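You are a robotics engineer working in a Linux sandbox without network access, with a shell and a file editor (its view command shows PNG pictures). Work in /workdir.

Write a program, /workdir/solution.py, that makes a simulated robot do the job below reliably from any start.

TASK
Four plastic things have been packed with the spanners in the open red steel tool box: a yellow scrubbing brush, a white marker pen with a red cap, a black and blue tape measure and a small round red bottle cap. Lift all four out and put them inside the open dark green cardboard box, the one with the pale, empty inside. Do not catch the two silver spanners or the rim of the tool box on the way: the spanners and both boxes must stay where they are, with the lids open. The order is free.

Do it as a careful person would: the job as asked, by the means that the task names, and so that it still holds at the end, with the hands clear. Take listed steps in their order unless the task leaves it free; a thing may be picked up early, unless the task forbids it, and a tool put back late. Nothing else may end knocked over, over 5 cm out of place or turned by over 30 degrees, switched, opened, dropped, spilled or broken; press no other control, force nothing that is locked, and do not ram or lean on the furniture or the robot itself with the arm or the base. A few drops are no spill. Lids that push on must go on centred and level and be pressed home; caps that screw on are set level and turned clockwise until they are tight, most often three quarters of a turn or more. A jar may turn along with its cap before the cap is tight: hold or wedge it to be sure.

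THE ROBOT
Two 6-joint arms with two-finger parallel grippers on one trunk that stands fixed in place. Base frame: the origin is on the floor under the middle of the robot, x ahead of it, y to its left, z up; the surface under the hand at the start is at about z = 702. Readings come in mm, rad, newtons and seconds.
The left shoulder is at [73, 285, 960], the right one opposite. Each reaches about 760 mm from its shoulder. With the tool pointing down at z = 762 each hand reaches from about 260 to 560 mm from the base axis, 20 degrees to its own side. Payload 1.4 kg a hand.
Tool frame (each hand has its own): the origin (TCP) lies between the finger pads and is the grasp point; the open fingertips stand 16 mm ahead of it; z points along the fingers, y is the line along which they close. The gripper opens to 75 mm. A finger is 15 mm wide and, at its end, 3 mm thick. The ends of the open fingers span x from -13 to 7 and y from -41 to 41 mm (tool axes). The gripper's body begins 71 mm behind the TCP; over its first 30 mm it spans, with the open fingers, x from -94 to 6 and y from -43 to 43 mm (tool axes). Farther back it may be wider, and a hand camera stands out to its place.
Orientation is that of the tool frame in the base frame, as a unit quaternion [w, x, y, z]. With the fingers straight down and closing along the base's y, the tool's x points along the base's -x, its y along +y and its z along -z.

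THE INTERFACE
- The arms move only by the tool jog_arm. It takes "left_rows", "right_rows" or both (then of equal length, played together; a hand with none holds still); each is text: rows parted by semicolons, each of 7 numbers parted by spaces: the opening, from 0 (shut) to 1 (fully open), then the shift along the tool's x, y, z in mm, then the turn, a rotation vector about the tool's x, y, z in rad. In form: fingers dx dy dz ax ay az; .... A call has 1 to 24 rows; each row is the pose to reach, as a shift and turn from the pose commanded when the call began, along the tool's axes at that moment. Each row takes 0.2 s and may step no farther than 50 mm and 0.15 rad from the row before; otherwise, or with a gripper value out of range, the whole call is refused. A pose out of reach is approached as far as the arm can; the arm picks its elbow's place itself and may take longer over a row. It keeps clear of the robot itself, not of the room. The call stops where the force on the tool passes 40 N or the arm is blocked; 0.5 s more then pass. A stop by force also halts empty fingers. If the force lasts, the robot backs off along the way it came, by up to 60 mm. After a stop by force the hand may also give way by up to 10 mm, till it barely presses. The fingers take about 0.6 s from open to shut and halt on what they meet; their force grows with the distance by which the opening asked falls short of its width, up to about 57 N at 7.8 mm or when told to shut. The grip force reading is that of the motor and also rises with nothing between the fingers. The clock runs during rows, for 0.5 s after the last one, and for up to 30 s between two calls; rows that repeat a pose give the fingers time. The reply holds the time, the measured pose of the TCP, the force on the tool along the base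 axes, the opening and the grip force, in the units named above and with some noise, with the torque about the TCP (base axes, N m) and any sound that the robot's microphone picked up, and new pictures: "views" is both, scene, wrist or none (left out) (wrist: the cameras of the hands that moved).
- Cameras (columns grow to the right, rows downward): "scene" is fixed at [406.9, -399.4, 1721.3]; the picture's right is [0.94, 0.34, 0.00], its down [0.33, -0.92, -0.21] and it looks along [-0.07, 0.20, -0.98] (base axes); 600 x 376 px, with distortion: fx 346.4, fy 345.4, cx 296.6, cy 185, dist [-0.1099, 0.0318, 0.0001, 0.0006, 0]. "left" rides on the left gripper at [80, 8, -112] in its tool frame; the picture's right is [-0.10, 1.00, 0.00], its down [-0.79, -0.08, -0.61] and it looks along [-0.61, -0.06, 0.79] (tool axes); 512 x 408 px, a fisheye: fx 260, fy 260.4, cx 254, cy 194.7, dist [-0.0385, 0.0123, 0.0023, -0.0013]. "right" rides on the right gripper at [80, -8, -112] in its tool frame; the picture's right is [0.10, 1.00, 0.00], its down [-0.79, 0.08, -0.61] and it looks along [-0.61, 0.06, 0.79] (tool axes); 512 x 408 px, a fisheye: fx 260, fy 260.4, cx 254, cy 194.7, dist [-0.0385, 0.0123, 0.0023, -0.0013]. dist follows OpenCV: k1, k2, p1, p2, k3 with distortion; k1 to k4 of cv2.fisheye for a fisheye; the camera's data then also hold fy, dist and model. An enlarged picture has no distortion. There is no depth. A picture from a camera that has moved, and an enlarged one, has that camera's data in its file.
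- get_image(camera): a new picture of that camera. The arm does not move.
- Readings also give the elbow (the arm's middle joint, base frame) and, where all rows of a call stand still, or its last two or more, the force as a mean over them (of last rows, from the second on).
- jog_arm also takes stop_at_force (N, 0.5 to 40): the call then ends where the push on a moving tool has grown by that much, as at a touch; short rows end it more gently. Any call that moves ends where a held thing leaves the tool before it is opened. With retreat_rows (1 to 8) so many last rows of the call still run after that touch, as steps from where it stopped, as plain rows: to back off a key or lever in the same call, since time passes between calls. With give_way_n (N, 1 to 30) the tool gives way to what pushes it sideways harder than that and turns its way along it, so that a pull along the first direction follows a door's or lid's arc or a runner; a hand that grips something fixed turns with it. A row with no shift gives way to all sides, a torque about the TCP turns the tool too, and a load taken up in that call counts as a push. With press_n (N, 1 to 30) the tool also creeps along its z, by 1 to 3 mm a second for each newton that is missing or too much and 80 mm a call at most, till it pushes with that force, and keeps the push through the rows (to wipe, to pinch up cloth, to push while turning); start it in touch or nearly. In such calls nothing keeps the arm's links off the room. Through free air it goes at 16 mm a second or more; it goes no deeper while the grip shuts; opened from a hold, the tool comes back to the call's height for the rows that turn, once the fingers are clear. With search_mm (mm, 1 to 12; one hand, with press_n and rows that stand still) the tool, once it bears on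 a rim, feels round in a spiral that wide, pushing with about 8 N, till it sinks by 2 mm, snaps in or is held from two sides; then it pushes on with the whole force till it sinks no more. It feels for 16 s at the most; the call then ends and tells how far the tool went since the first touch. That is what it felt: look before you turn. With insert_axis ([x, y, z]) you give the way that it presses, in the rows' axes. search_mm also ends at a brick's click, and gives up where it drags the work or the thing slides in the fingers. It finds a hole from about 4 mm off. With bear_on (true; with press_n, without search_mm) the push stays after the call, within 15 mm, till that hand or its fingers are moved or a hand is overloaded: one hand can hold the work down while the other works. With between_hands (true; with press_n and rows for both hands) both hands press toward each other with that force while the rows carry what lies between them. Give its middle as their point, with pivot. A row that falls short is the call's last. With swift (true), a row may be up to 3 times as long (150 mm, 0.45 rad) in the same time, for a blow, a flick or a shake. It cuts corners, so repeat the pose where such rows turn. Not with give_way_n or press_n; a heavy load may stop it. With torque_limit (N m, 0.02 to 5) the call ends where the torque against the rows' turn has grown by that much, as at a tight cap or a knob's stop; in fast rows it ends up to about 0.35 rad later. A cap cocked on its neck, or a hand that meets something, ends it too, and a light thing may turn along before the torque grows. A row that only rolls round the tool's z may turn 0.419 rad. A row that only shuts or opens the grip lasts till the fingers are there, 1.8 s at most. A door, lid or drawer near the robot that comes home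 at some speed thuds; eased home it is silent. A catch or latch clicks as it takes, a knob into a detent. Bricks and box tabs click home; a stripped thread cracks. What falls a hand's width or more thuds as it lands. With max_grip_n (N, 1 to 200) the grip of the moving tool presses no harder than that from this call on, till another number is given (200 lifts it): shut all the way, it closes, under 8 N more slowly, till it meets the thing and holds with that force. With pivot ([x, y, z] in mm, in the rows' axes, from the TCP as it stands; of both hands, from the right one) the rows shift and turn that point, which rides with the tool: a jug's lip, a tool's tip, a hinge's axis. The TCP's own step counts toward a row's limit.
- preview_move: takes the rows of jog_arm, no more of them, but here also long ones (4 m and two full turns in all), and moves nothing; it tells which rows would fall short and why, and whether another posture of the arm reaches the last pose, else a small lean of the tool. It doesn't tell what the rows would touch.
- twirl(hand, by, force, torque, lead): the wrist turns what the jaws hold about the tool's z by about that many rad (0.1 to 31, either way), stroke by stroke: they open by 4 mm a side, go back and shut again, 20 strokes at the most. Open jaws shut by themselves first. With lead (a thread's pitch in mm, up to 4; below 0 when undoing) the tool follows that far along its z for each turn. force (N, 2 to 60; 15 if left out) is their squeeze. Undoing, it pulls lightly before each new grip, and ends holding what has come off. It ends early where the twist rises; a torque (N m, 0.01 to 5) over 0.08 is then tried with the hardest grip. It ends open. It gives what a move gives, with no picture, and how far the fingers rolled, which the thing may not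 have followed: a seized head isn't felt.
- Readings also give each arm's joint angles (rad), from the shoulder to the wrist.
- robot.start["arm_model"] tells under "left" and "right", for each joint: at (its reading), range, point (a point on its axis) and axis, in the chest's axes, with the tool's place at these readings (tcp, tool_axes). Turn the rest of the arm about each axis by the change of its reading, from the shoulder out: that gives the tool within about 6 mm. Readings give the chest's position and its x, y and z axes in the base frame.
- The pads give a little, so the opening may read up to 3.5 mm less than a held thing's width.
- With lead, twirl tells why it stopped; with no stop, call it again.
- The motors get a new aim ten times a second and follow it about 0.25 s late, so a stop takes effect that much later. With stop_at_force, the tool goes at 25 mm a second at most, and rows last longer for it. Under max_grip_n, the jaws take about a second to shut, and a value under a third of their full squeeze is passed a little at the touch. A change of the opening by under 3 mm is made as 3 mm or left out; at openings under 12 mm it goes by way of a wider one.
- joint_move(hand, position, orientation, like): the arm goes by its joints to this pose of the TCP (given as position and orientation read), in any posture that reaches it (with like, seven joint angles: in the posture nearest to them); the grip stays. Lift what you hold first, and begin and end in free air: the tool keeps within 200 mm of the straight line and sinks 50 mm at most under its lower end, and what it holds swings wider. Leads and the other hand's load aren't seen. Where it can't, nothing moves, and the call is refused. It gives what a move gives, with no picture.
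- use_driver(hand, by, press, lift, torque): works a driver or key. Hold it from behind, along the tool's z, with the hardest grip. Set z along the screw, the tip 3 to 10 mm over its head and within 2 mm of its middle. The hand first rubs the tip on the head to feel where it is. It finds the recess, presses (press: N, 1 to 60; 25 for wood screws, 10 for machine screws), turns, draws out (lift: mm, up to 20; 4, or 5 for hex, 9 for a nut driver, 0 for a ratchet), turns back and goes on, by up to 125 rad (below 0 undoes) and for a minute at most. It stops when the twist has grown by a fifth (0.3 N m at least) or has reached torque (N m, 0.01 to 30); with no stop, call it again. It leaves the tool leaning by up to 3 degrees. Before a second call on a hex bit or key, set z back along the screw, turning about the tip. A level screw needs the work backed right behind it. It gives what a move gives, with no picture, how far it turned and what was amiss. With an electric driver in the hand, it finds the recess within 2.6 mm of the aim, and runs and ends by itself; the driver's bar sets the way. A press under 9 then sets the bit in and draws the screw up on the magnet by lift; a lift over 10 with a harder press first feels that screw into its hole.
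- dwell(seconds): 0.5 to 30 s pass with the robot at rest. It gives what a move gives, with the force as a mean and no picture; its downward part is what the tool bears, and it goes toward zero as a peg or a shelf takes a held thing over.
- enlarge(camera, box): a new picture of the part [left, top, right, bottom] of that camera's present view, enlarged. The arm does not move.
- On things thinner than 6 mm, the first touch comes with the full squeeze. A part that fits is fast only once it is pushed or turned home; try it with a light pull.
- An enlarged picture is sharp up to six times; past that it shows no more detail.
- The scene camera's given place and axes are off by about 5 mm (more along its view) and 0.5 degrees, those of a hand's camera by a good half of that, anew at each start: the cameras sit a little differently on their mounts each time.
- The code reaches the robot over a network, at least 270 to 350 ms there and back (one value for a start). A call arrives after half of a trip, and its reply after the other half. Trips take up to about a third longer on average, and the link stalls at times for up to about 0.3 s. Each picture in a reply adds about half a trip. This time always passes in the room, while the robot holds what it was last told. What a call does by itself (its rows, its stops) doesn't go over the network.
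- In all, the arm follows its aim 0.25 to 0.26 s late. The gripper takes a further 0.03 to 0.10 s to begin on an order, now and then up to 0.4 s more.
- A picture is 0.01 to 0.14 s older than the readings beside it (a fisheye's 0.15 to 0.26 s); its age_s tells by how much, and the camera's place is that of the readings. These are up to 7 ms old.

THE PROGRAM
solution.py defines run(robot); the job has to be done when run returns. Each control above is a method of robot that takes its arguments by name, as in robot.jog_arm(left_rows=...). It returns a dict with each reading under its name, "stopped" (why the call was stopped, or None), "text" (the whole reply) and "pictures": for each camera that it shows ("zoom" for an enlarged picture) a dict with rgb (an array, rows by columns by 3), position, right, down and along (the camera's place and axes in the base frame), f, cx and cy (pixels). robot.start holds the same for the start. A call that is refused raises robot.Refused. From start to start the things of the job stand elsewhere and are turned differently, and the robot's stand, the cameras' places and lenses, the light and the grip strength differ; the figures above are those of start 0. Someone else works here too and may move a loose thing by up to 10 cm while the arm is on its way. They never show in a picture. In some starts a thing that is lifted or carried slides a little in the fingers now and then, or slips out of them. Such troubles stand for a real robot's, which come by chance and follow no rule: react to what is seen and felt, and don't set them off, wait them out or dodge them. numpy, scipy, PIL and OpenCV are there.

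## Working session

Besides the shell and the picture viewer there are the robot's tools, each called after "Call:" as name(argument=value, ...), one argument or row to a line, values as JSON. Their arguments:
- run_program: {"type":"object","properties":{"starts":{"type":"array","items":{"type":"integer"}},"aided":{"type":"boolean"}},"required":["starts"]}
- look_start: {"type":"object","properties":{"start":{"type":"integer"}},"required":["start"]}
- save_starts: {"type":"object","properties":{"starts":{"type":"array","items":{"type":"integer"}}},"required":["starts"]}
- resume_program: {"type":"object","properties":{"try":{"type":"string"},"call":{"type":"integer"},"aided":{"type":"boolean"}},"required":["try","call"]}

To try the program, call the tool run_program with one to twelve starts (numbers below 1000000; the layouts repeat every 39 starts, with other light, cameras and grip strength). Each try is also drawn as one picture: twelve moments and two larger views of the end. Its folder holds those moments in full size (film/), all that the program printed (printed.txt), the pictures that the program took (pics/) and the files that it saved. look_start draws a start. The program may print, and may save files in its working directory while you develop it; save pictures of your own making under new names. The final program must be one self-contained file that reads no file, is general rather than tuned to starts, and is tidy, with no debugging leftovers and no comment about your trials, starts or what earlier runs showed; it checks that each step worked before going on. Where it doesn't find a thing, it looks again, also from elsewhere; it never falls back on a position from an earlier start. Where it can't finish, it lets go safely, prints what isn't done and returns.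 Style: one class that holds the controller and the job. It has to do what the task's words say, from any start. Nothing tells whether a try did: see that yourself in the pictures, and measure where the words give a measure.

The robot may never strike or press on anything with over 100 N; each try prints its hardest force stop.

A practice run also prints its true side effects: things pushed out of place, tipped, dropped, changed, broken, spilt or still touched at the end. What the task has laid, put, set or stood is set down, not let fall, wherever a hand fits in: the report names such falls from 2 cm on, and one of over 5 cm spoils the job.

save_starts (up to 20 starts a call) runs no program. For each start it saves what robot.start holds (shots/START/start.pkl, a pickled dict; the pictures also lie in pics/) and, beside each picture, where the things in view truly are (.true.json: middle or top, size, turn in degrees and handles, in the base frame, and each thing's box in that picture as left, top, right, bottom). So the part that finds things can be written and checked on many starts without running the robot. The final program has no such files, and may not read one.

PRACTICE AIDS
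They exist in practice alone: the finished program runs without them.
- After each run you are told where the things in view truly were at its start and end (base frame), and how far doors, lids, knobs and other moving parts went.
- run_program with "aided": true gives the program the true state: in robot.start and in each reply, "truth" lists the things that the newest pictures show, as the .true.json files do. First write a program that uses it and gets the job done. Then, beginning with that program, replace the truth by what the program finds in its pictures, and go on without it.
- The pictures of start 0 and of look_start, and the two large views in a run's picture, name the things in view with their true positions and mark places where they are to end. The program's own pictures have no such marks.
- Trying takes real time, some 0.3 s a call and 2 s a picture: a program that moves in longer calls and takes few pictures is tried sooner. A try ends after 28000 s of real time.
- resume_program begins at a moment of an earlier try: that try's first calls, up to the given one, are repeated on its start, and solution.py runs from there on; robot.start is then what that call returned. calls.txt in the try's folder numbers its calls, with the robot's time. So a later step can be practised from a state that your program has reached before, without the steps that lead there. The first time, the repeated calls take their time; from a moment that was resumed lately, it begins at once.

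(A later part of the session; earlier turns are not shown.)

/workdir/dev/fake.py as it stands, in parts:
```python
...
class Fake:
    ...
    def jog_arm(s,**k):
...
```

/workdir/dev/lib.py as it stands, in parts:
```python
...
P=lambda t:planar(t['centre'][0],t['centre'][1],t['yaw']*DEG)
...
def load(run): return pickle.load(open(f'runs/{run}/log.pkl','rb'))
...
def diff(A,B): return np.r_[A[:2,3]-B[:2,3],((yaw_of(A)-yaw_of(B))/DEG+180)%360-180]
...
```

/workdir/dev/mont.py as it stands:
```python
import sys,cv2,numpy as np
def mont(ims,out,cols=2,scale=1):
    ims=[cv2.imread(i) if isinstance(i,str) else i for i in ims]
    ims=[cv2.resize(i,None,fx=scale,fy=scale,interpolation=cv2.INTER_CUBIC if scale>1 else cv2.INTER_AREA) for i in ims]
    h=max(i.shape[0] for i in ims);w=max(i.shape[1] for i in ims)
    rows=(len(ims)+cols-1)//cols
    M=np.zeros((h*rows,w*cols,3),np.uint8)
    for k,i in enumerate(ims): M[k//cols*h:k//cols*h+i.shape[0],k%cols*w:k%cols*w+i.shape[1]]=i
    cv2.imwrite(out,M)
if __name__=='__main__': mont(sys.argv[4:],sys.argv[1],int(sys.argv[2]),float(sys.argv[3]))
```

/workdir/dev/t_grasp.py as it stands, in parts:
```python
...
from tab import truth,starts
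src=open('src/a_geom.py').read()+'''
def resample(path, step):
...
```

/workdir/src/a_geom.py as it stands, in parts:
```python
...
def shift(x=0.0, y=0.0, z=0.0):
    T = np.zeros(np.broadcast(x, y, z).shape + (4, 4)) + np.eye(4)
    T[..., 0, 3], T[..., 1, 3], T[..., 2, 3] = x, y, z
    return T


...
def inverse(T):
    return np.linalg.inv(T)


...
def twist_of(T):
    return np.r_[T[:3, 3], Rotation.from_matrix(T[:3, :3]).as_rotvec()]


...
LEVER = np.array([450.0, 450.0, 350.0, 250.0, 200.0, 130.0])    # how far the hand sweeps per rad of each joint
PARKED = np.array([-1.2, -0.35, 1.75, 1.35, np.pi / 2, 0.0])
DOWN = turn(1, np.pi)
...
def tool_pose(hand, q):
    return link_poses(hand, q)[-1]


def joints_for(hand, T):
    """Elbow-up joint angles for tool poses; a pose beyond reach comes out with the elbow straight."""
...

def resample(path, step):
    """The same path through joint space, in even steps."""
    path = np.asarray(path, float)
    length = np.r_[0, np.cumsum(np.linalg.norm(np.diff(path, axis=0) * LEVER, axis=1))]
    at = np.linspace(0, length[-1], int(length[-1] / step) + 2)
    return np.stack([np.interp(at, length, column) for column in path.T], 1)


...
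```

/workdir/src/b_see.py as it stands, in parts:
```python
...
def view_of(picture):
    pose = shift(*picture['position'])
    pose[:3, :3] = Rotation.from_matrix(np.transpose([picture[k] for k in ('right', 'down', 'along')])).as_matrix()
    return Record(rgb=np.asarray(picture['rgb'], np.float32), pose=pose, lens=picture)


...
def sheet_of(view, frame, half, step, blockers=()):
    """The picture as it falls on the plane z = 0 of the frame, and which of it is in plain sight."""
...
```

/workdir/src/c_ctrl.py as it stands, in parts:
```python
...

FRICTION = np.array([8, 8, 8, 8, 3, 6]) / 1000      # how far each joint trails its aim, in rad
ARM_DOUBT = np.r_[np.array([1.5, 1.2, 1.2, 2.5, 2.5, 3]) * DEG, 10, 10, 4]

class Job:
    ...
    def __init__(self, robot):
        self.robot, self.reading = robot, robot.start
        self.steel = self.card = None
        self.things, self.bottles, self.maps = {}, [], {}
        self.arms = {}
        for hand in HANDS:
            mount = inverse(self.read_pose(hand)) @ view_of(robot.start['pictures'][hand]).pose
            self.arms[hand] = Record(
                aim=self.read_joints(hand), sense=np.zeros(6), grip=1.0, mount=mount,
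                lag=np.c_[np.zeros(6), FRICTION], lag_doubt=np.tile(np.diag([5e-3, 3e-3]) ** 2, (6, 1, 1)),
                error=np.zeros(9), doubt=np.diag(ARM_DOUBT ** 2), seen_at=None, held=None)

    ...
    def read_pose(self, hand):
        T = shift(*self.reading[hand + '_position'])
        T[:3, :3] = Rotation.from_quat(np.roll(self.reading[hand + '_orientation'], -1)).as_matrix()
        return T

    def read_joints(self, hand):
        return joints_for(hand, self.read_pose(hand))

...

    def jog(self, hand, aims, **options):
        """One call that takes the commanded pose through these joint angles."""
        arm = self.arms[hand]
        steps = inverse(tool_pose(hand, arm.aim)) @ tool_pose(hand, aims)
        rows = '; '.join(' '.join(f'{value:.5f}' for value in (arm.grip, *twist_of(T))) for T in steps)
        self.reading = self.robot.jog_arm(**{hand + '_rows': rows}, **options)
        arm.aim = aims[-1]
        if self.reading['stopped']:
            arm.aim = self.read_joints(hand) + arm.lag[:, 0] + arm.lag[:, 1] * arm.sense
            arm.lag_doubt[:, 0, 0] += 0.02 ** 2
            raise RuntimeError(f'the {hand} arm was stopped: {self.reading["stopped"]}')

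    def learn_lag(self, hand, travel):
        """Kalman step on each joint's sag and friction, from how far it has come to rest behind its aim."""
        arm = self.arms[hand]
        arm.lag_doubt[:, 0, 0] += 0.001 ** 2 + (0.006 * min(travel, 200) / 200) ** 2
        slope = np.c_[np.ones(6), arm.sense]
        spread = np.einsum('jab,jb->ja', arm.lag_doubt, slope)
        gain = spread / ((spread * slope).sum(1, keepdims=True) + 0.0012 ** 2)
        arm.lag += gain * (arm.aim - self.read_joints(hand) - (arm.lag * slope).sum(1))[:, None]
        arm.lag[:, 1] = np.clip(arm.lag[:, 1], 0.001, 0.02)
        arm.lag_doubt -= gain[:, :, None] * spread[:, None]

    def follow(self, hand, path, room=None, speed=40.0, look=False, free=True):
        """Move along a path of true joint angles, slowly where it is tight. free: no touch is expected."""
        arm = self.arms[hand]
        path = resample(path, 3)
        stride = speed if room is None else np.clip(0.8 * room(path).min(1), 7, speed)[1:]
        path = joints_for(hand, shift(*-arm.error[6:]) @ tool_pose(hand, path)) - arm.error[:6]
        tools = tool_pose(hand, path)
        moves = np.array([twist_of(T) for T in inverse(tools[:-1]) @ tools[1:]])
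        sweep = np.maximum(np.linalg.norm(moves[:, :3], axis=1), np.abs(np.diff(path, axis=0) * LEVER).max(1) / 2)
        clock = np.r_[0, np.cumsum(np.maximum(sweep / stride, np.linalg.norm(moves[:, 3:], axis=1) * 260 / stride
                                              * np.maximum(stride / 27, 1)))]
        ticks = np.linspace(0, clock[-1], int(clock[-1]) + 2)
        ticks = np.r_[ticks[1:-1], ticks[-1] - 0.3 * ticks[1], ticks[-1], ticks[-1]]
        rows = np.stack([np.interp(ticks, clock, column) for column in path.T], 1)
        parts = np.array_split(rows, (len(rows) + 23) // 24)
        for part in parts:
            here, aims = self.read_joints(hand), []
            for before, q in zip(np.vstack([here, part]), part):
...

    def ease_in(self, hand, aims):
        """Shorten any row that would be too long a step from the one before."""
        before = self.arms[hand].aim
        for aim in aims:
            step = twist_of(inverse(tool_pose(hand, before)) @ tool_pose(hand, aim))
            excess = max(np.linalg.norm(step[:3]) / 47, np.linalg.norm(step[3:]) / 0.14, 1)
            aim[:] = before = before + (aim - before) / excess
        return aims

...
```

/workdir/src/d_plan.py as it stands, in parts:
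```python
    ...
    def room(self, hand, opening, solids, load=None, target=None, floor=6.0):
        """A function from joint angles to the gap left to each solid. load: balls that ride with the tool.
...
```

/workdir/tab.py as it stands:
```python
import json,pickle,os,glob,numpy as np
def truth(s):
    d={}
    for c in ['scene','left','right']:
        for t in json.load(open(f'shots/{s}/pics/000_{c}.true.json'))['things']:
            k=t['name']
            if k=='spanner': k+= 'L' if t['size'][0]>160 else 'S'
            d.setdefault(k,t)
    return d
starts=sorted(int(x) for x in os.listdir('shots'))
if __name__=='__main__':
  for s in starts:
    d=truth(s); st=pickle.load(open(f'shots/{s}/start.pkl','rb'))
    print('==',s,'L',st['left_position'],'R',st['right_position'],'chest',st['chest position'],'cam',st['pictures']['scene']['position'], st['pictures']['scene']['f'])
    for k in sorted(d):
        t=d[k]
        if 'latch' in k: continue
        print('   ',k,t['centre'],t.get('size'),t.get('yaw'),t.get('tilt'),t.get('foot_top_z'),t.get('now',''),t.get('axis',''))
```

```bash
cd /workdir && cat > /tmp/t.py <<'E'
import sys; sys.path.insert(0,'dev')
from lib import *
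D=[]
for f in sorted(glob.glob('runs/006*/lags.pkl')):
    A=pickle.load(open(f,'rb'));h=A[-1][0];D.append([a for a in A if a[0]==h])
def res(f,g):
    out=[]
    for A in D:
        G=np.eye(4)
        for i,(h,q,aim,sense,*_) in enumerate(A):
            c=joints_for(h,G@tool_pose(h,aim));pred=c-f*1e-3*sense
            a,b=tool_pose(h,pred),tool_pose(h,q)
            if i: out.append(np.r_[(b-a)[:3,3],twist_of(inverse(a)@b)[3:]*100])
            G=tool_pose(h,c+g*(q-pred))@inverse(tool_pose(h,aim))
    return np.array(out)
for g in (0,0.2,0.4,0.7,1):
    f=least_squares(lambda f:res(f,g).ravel(),np.ones(6)*5).x;r=res(f,g);print(g,f,r.std(0),r.mean(0),np.linalg.norm(r[:,:3],axis=1).mean().round(2),np.linalg.norm(r[:,:3],axis=1).max().round(1))
E
python /tmp/t.py
```

```text
0 [ 3.1 10.1  4.1  3.7  5.2  5.8] [1.3 0.9 2.  0.5 0.3 0.2] [-0.3  0.1 -0.3 -0.1  0.1 -0.1] 2.25 8.4
0.2 [ 3.1 11.2  4.6  4.6  5.2  5.3] [1.4 0.9 2.1 0.5 0.4 0.2] [-0.2  0.1 -0.2 -0.1  0.1 -0. ] 2.34 8.5
0.4 [ 3.2 11.6  5.2  5.2  5.   4.9] [1.5 1.  2.2 0.5 0.4 0.3] [-0.2  0.1 -0.1 -0.1  0.1 -0. ] 2.53 8.2
0.7 [ 3.3 11.8  5.7  5.6  4.6  5.2] [1.8 1.1 2.4 0.5 0.5 0.3] [-0.1  0.1 -0.1 -0.1  0.1  0. ] 2.85 7.7
1 [ 3.5 12.   6.1  5.7  4.2  5.7] [2.1 1.2 2.8 0.6 0.5 0.4] [-0.1  0.1 -0.1 -0.1  0.1  0. ] 3.25 8.4
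```

```bash
cd /workdir && python - <<'E'
s=open('src/c_ctrl.py').read()
a=s.index("    def jog(");b=s.index("    def ease_in(")
s=s[:a]+'''    def jog(self, hand, aims, **options):
        """One call that takes the commanded pose through these joint angles."""
        arm = self.arms[hand]
        steps = inverse(tool_pose(hand, arm.aim)) @ tool_pose(hand, aims)
        rows = '; '.join(' '.join(f'{value:.5f}' for value in (arm.grip, *twist_of(T))) for T in steps)
        self.reading = self.robot.jog_arm(**{hand + '_rows': rows}, **options)
        arm.aim = aims[-1]
        if self.reading['stopped']:
            arm.aim, arm.drift = self.read_joints(hand), 1.0
            raise RuntimeError(f'the {hand} arm was stopped: {self.reading["stopped"]}')

    def lead(self, hand, q):
        """How far the aim has to lead these joint angles, against friction and the load's weight."""
        arm = self.arms[hand]
        return FRICTION * arm.sense + arm.weight * sag(hand, q)

    def rows_along(self, hand, path, room, speed):
        """Readings to pass through, one for each row: short steps where it is tight, and a rest at the end."""
        error, path = self.arms[hand].error, resample(path, 3)
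        stride = speed if room is None else np.clip(0.8 * room(path).min(1), 7, speed)[1:]
        path = joints_for(hand, shift(*-error[6:]) @ tool_pose(hand, path)) - error[:6]
        tools = tool_pose(hand, path)
        moves = np.array([twist_of(T) for T in inverse(tools[:-1]) @ tools[1:]])
        sweep = np.max([np.linalg.norm(moves[:, :3], axis=1), np.linalg.norm(moves[:, 3:], axis=1) * 300,
                        np.abs(np.diff(path, axis=0) * LEVER).max(1) / 2], axis=0)
        clock = np.r_[0, np.cumsum(sweep / stride)]
        ticks = np.linspace(0, clock[-1], int(clock[-1]) + 2)
        ticks = np.r_[ticks[1:-1], ticks[-1] - 0.3 * ticks[1], ticks[-1], ticks[-1]]
        return np.stack([np.interp(ticks, clock, column) for column in path.T], 1)

    def follow(self, hand, path, room=None, speed=40.0, look=False):
        """Move along a path of true joint angles. With look, the last reply holds the hand's picture."""
        arm, before = self.arms[hand], self.read_joints(hand)
        rows = self.rows_along(hand, path, room, speed)
        trim = arm.aim - before - self.lead(hand, before)
        parts = np.array_split(rows, (len(rows) + 23) // 24)
        for part in parts:
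            aims, travel = [], 0.0
            for q in part:
                step, before = q - before, q
                travel += np.linalg.norm(step * LEVER)
                arm.sense = np.clip(arm.sense + np.where(np.abs(step) * LEVER > 0.25, step / 0.0015, 0), -1, 1)
                trim = trim * np.exp(-np.linalg.norm(step * LEVER) / 40)
                aims.append(q + self.lead(hand, q) + trim)
            views = {'views': 'wrist'} if look and part is parts[-1] else {}
            self.jog(hand, self.ease_in(hand, np.array(aims)), **views)
            off = (tool_pose(hand, before) - self.read_pose(hand))[:3, 3]
            if np.linalg.norm(off) > 30:
                raise RuntimeError(f'the {hand} arm is {np.linalg.norm(off):.0f} mm off its path')
            if travel > 80:     # after a stop the commanded pose is known only roughly, and is learnt anew
                arm.aim = arm.aim - arm.drift * (before - self.read_joints(hand))
                arm.drift = max(arm.drift / (1 + arm.drift), 0.05)

'''+s[b:]
s=s.replace('''FRICTION = np.array([8, 8, 8, 8, 3, 6]) / 1000      # how far each joint trails its aim, in rad
''','''FRICTION = np.array([3, 10, 4, 4, 5, 6]) / 1000     # how far each joint trails its aim, in rad
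''')
s=s.replace('''                lag=np.c_[np.zeros(6), FRICTION], lag_doubt=np.tile(np.diag([5e-3, 3e-3]) ** 2, (6, 1, 1)),
''','''                weight=0.0, drift=0.2,
''')
open('src/c_ctrl.py','w').write(s)
s=open('src/a_geom.py').read()
s=s.replace('''def resample(''','''def sag(hand, q):
    """How far one newton that hangs at the tool pulls each joint off its aim."""
    heights = tool_pose(hand, q + np.vstack([np.zeros(6), 1e-3 * np.eye(6)]))[:, 2, 3]
    return (heights[1:] - heights[0]) / STIFFNESS


def resample(''').replace('''PARKED = ''','''STIFFNESS = np.array([80.0, 80.0, 80.0, 10.0, 10.0, 10.0])      # N m per rad
PARKED = ''')
open('src/a_geom.py','w').write(s)
E
cat >> dev/lib.py <<'E'
S6=[0,1,2,8,18,22,26,28,29,33,34,37]
def pics(run):
    d={}
    for n,k,r,t in load(run):
        if r.get('pictures') and n!='start':
            for c,p in r['pictures'].items(): d[t if t!='park' else 'park'+c]=(p,r)
    return d
E
python - <<'E'
import sys; sys.path.insert(0,'dev')
from lib import *
ims=[]
for s in S6: ims.append(pics(f'006_start{s}')['steel'][0]['rgb'][:,:,::-1])
mont(ims,'v/a.png',3,1)
ims=[]
for s in S6: ims.append(pics(f'006_start{s}')['card'][0]['rgb'][:,:,::-1])
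mont(ims,'v/b.png',4,0.8)
E
```

```text
(no output)
```

View /workdir/v/a.png

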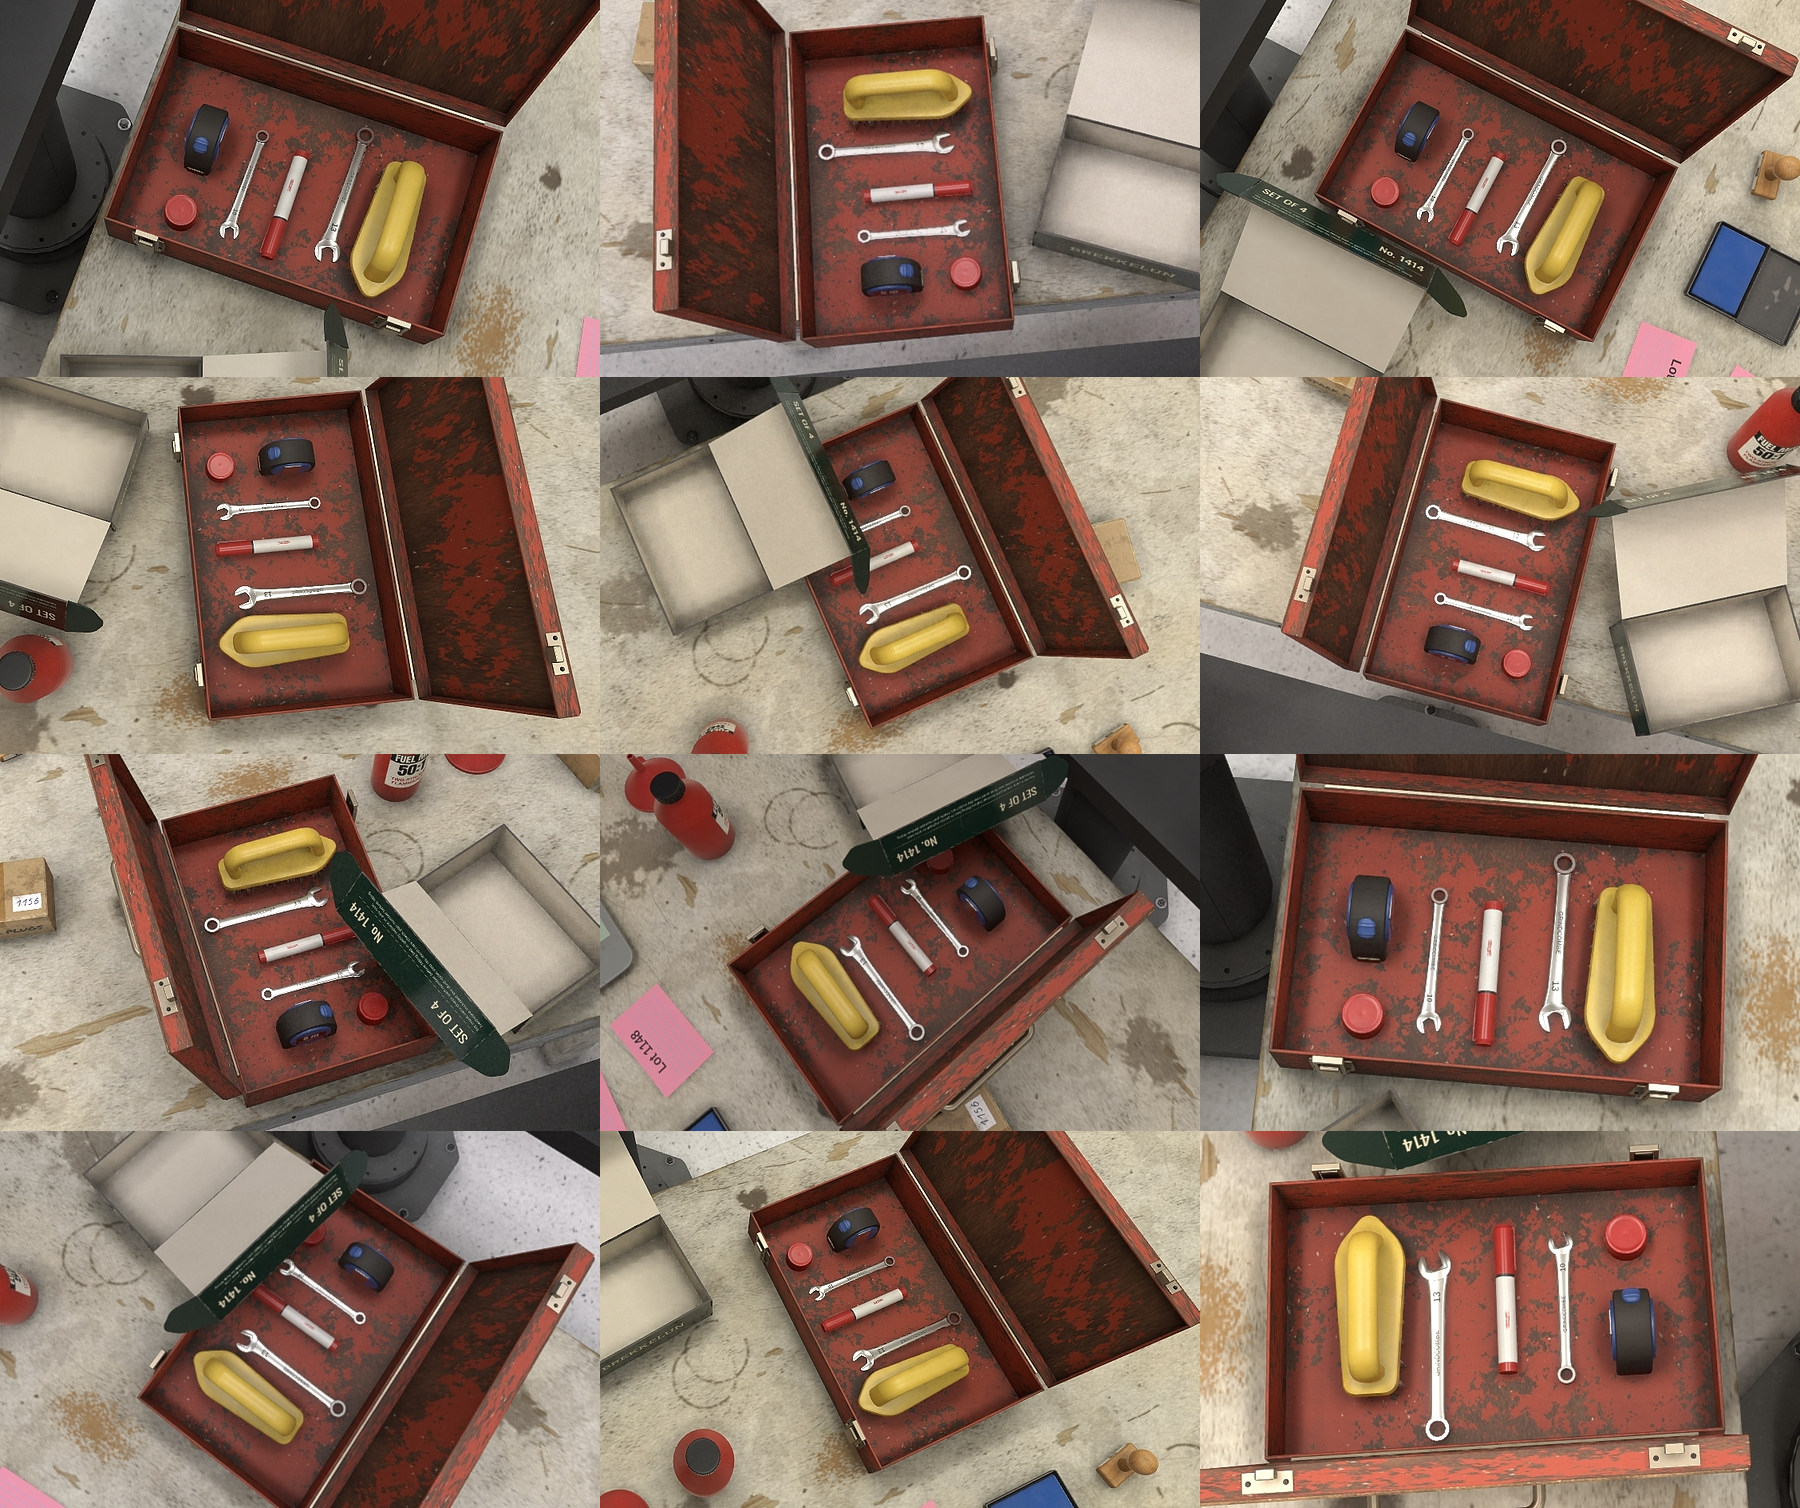

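View /workdir/v/b.png

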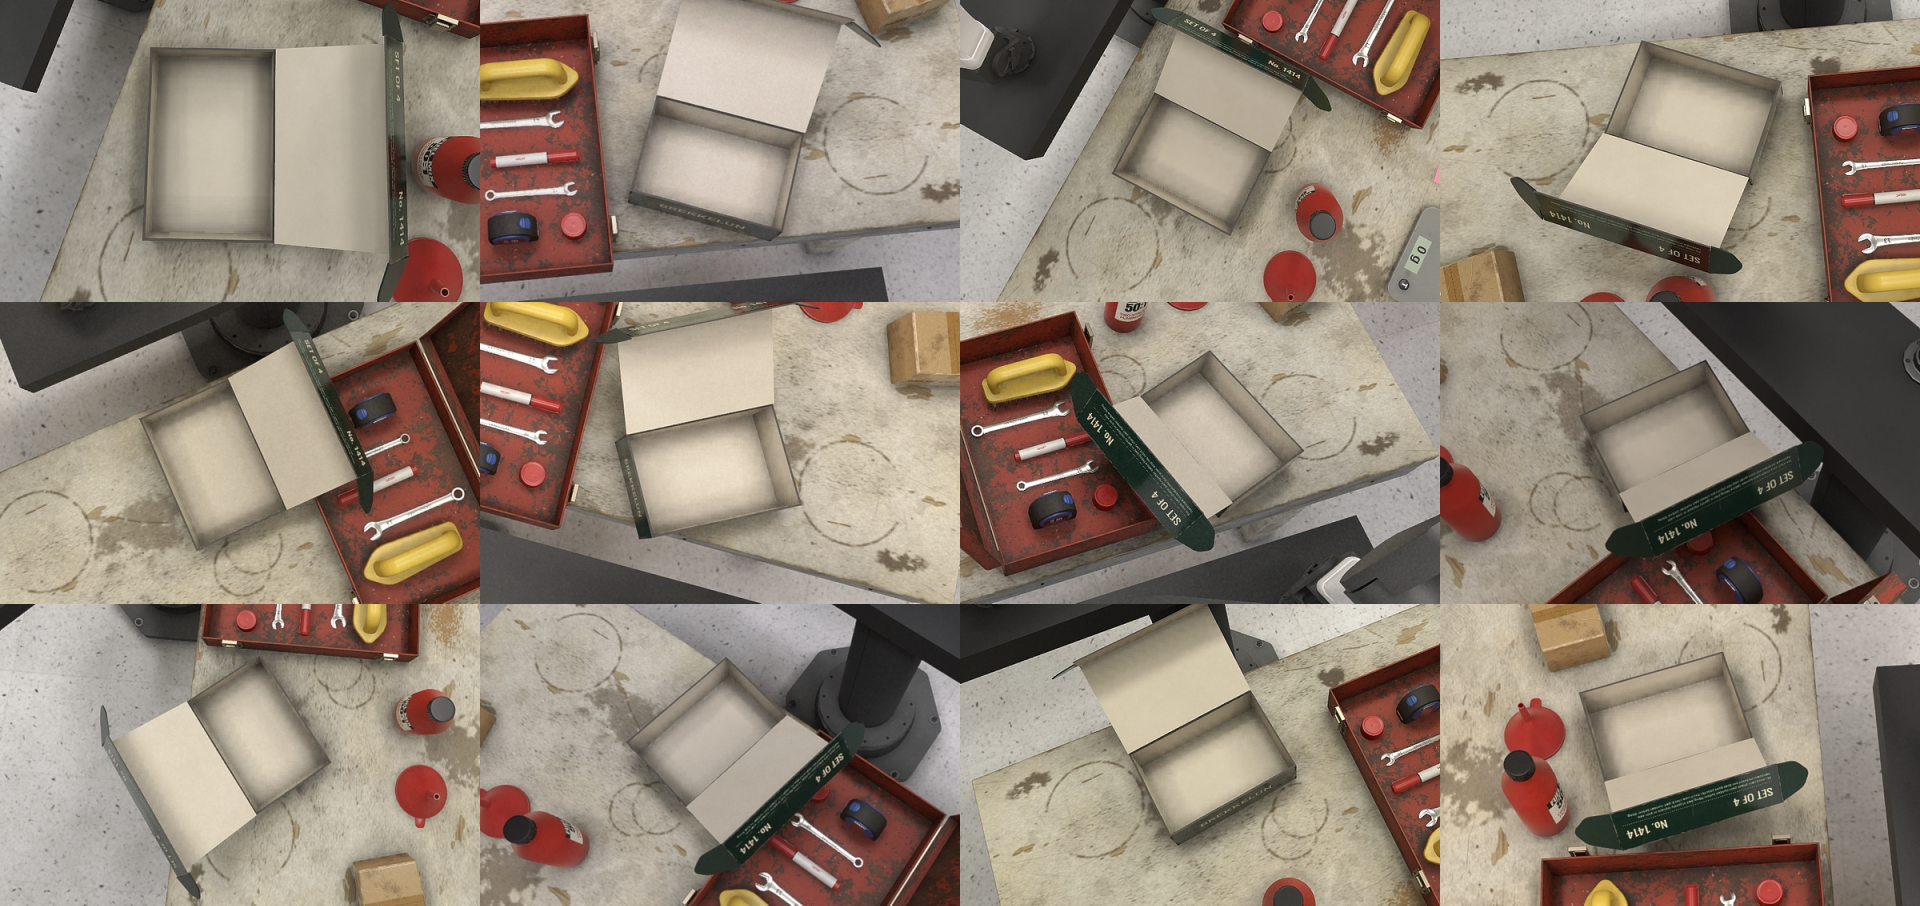

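```bash
cd /workdir && cat > /tmp/t.py <<'E'
import sys; sys.path.insert(0,'dev')
from lib import *
ims=[]
for s,tag in [(0,'steel'),(1,'steel'),(28,'steel'),(34,'steel'),(0,'bottle cap'),(1,'view'),(28,'view'),(18,'view'),(33,'view'),(37,'bottle cap')]:
    d=pics(f'006_start{s}');T=truth(s);v=view_of(d[tag][0])
    sh=sheet_of(v,P(T['red tool box'])@shift(z=705),(200,130),1.25)
    r,g,b=np.moveaxis(np.log(sh.rgb+3),-1,0)
    G=lambda x,lo,hi:np.dstack([np.clip((x-lo)/(hi-lo),0,1)*255]*3).astype(np.uint8)
    ims+=[(255*(sh.rgb[:,:,::-1]/255)**.7).astype(np.uint8),G(r-g,0,1.6),G(b-g,-.4,.4)]
mont(ims,'v/a.png',6)
E
python /tmp/t.py
```

```text
(no output)
```

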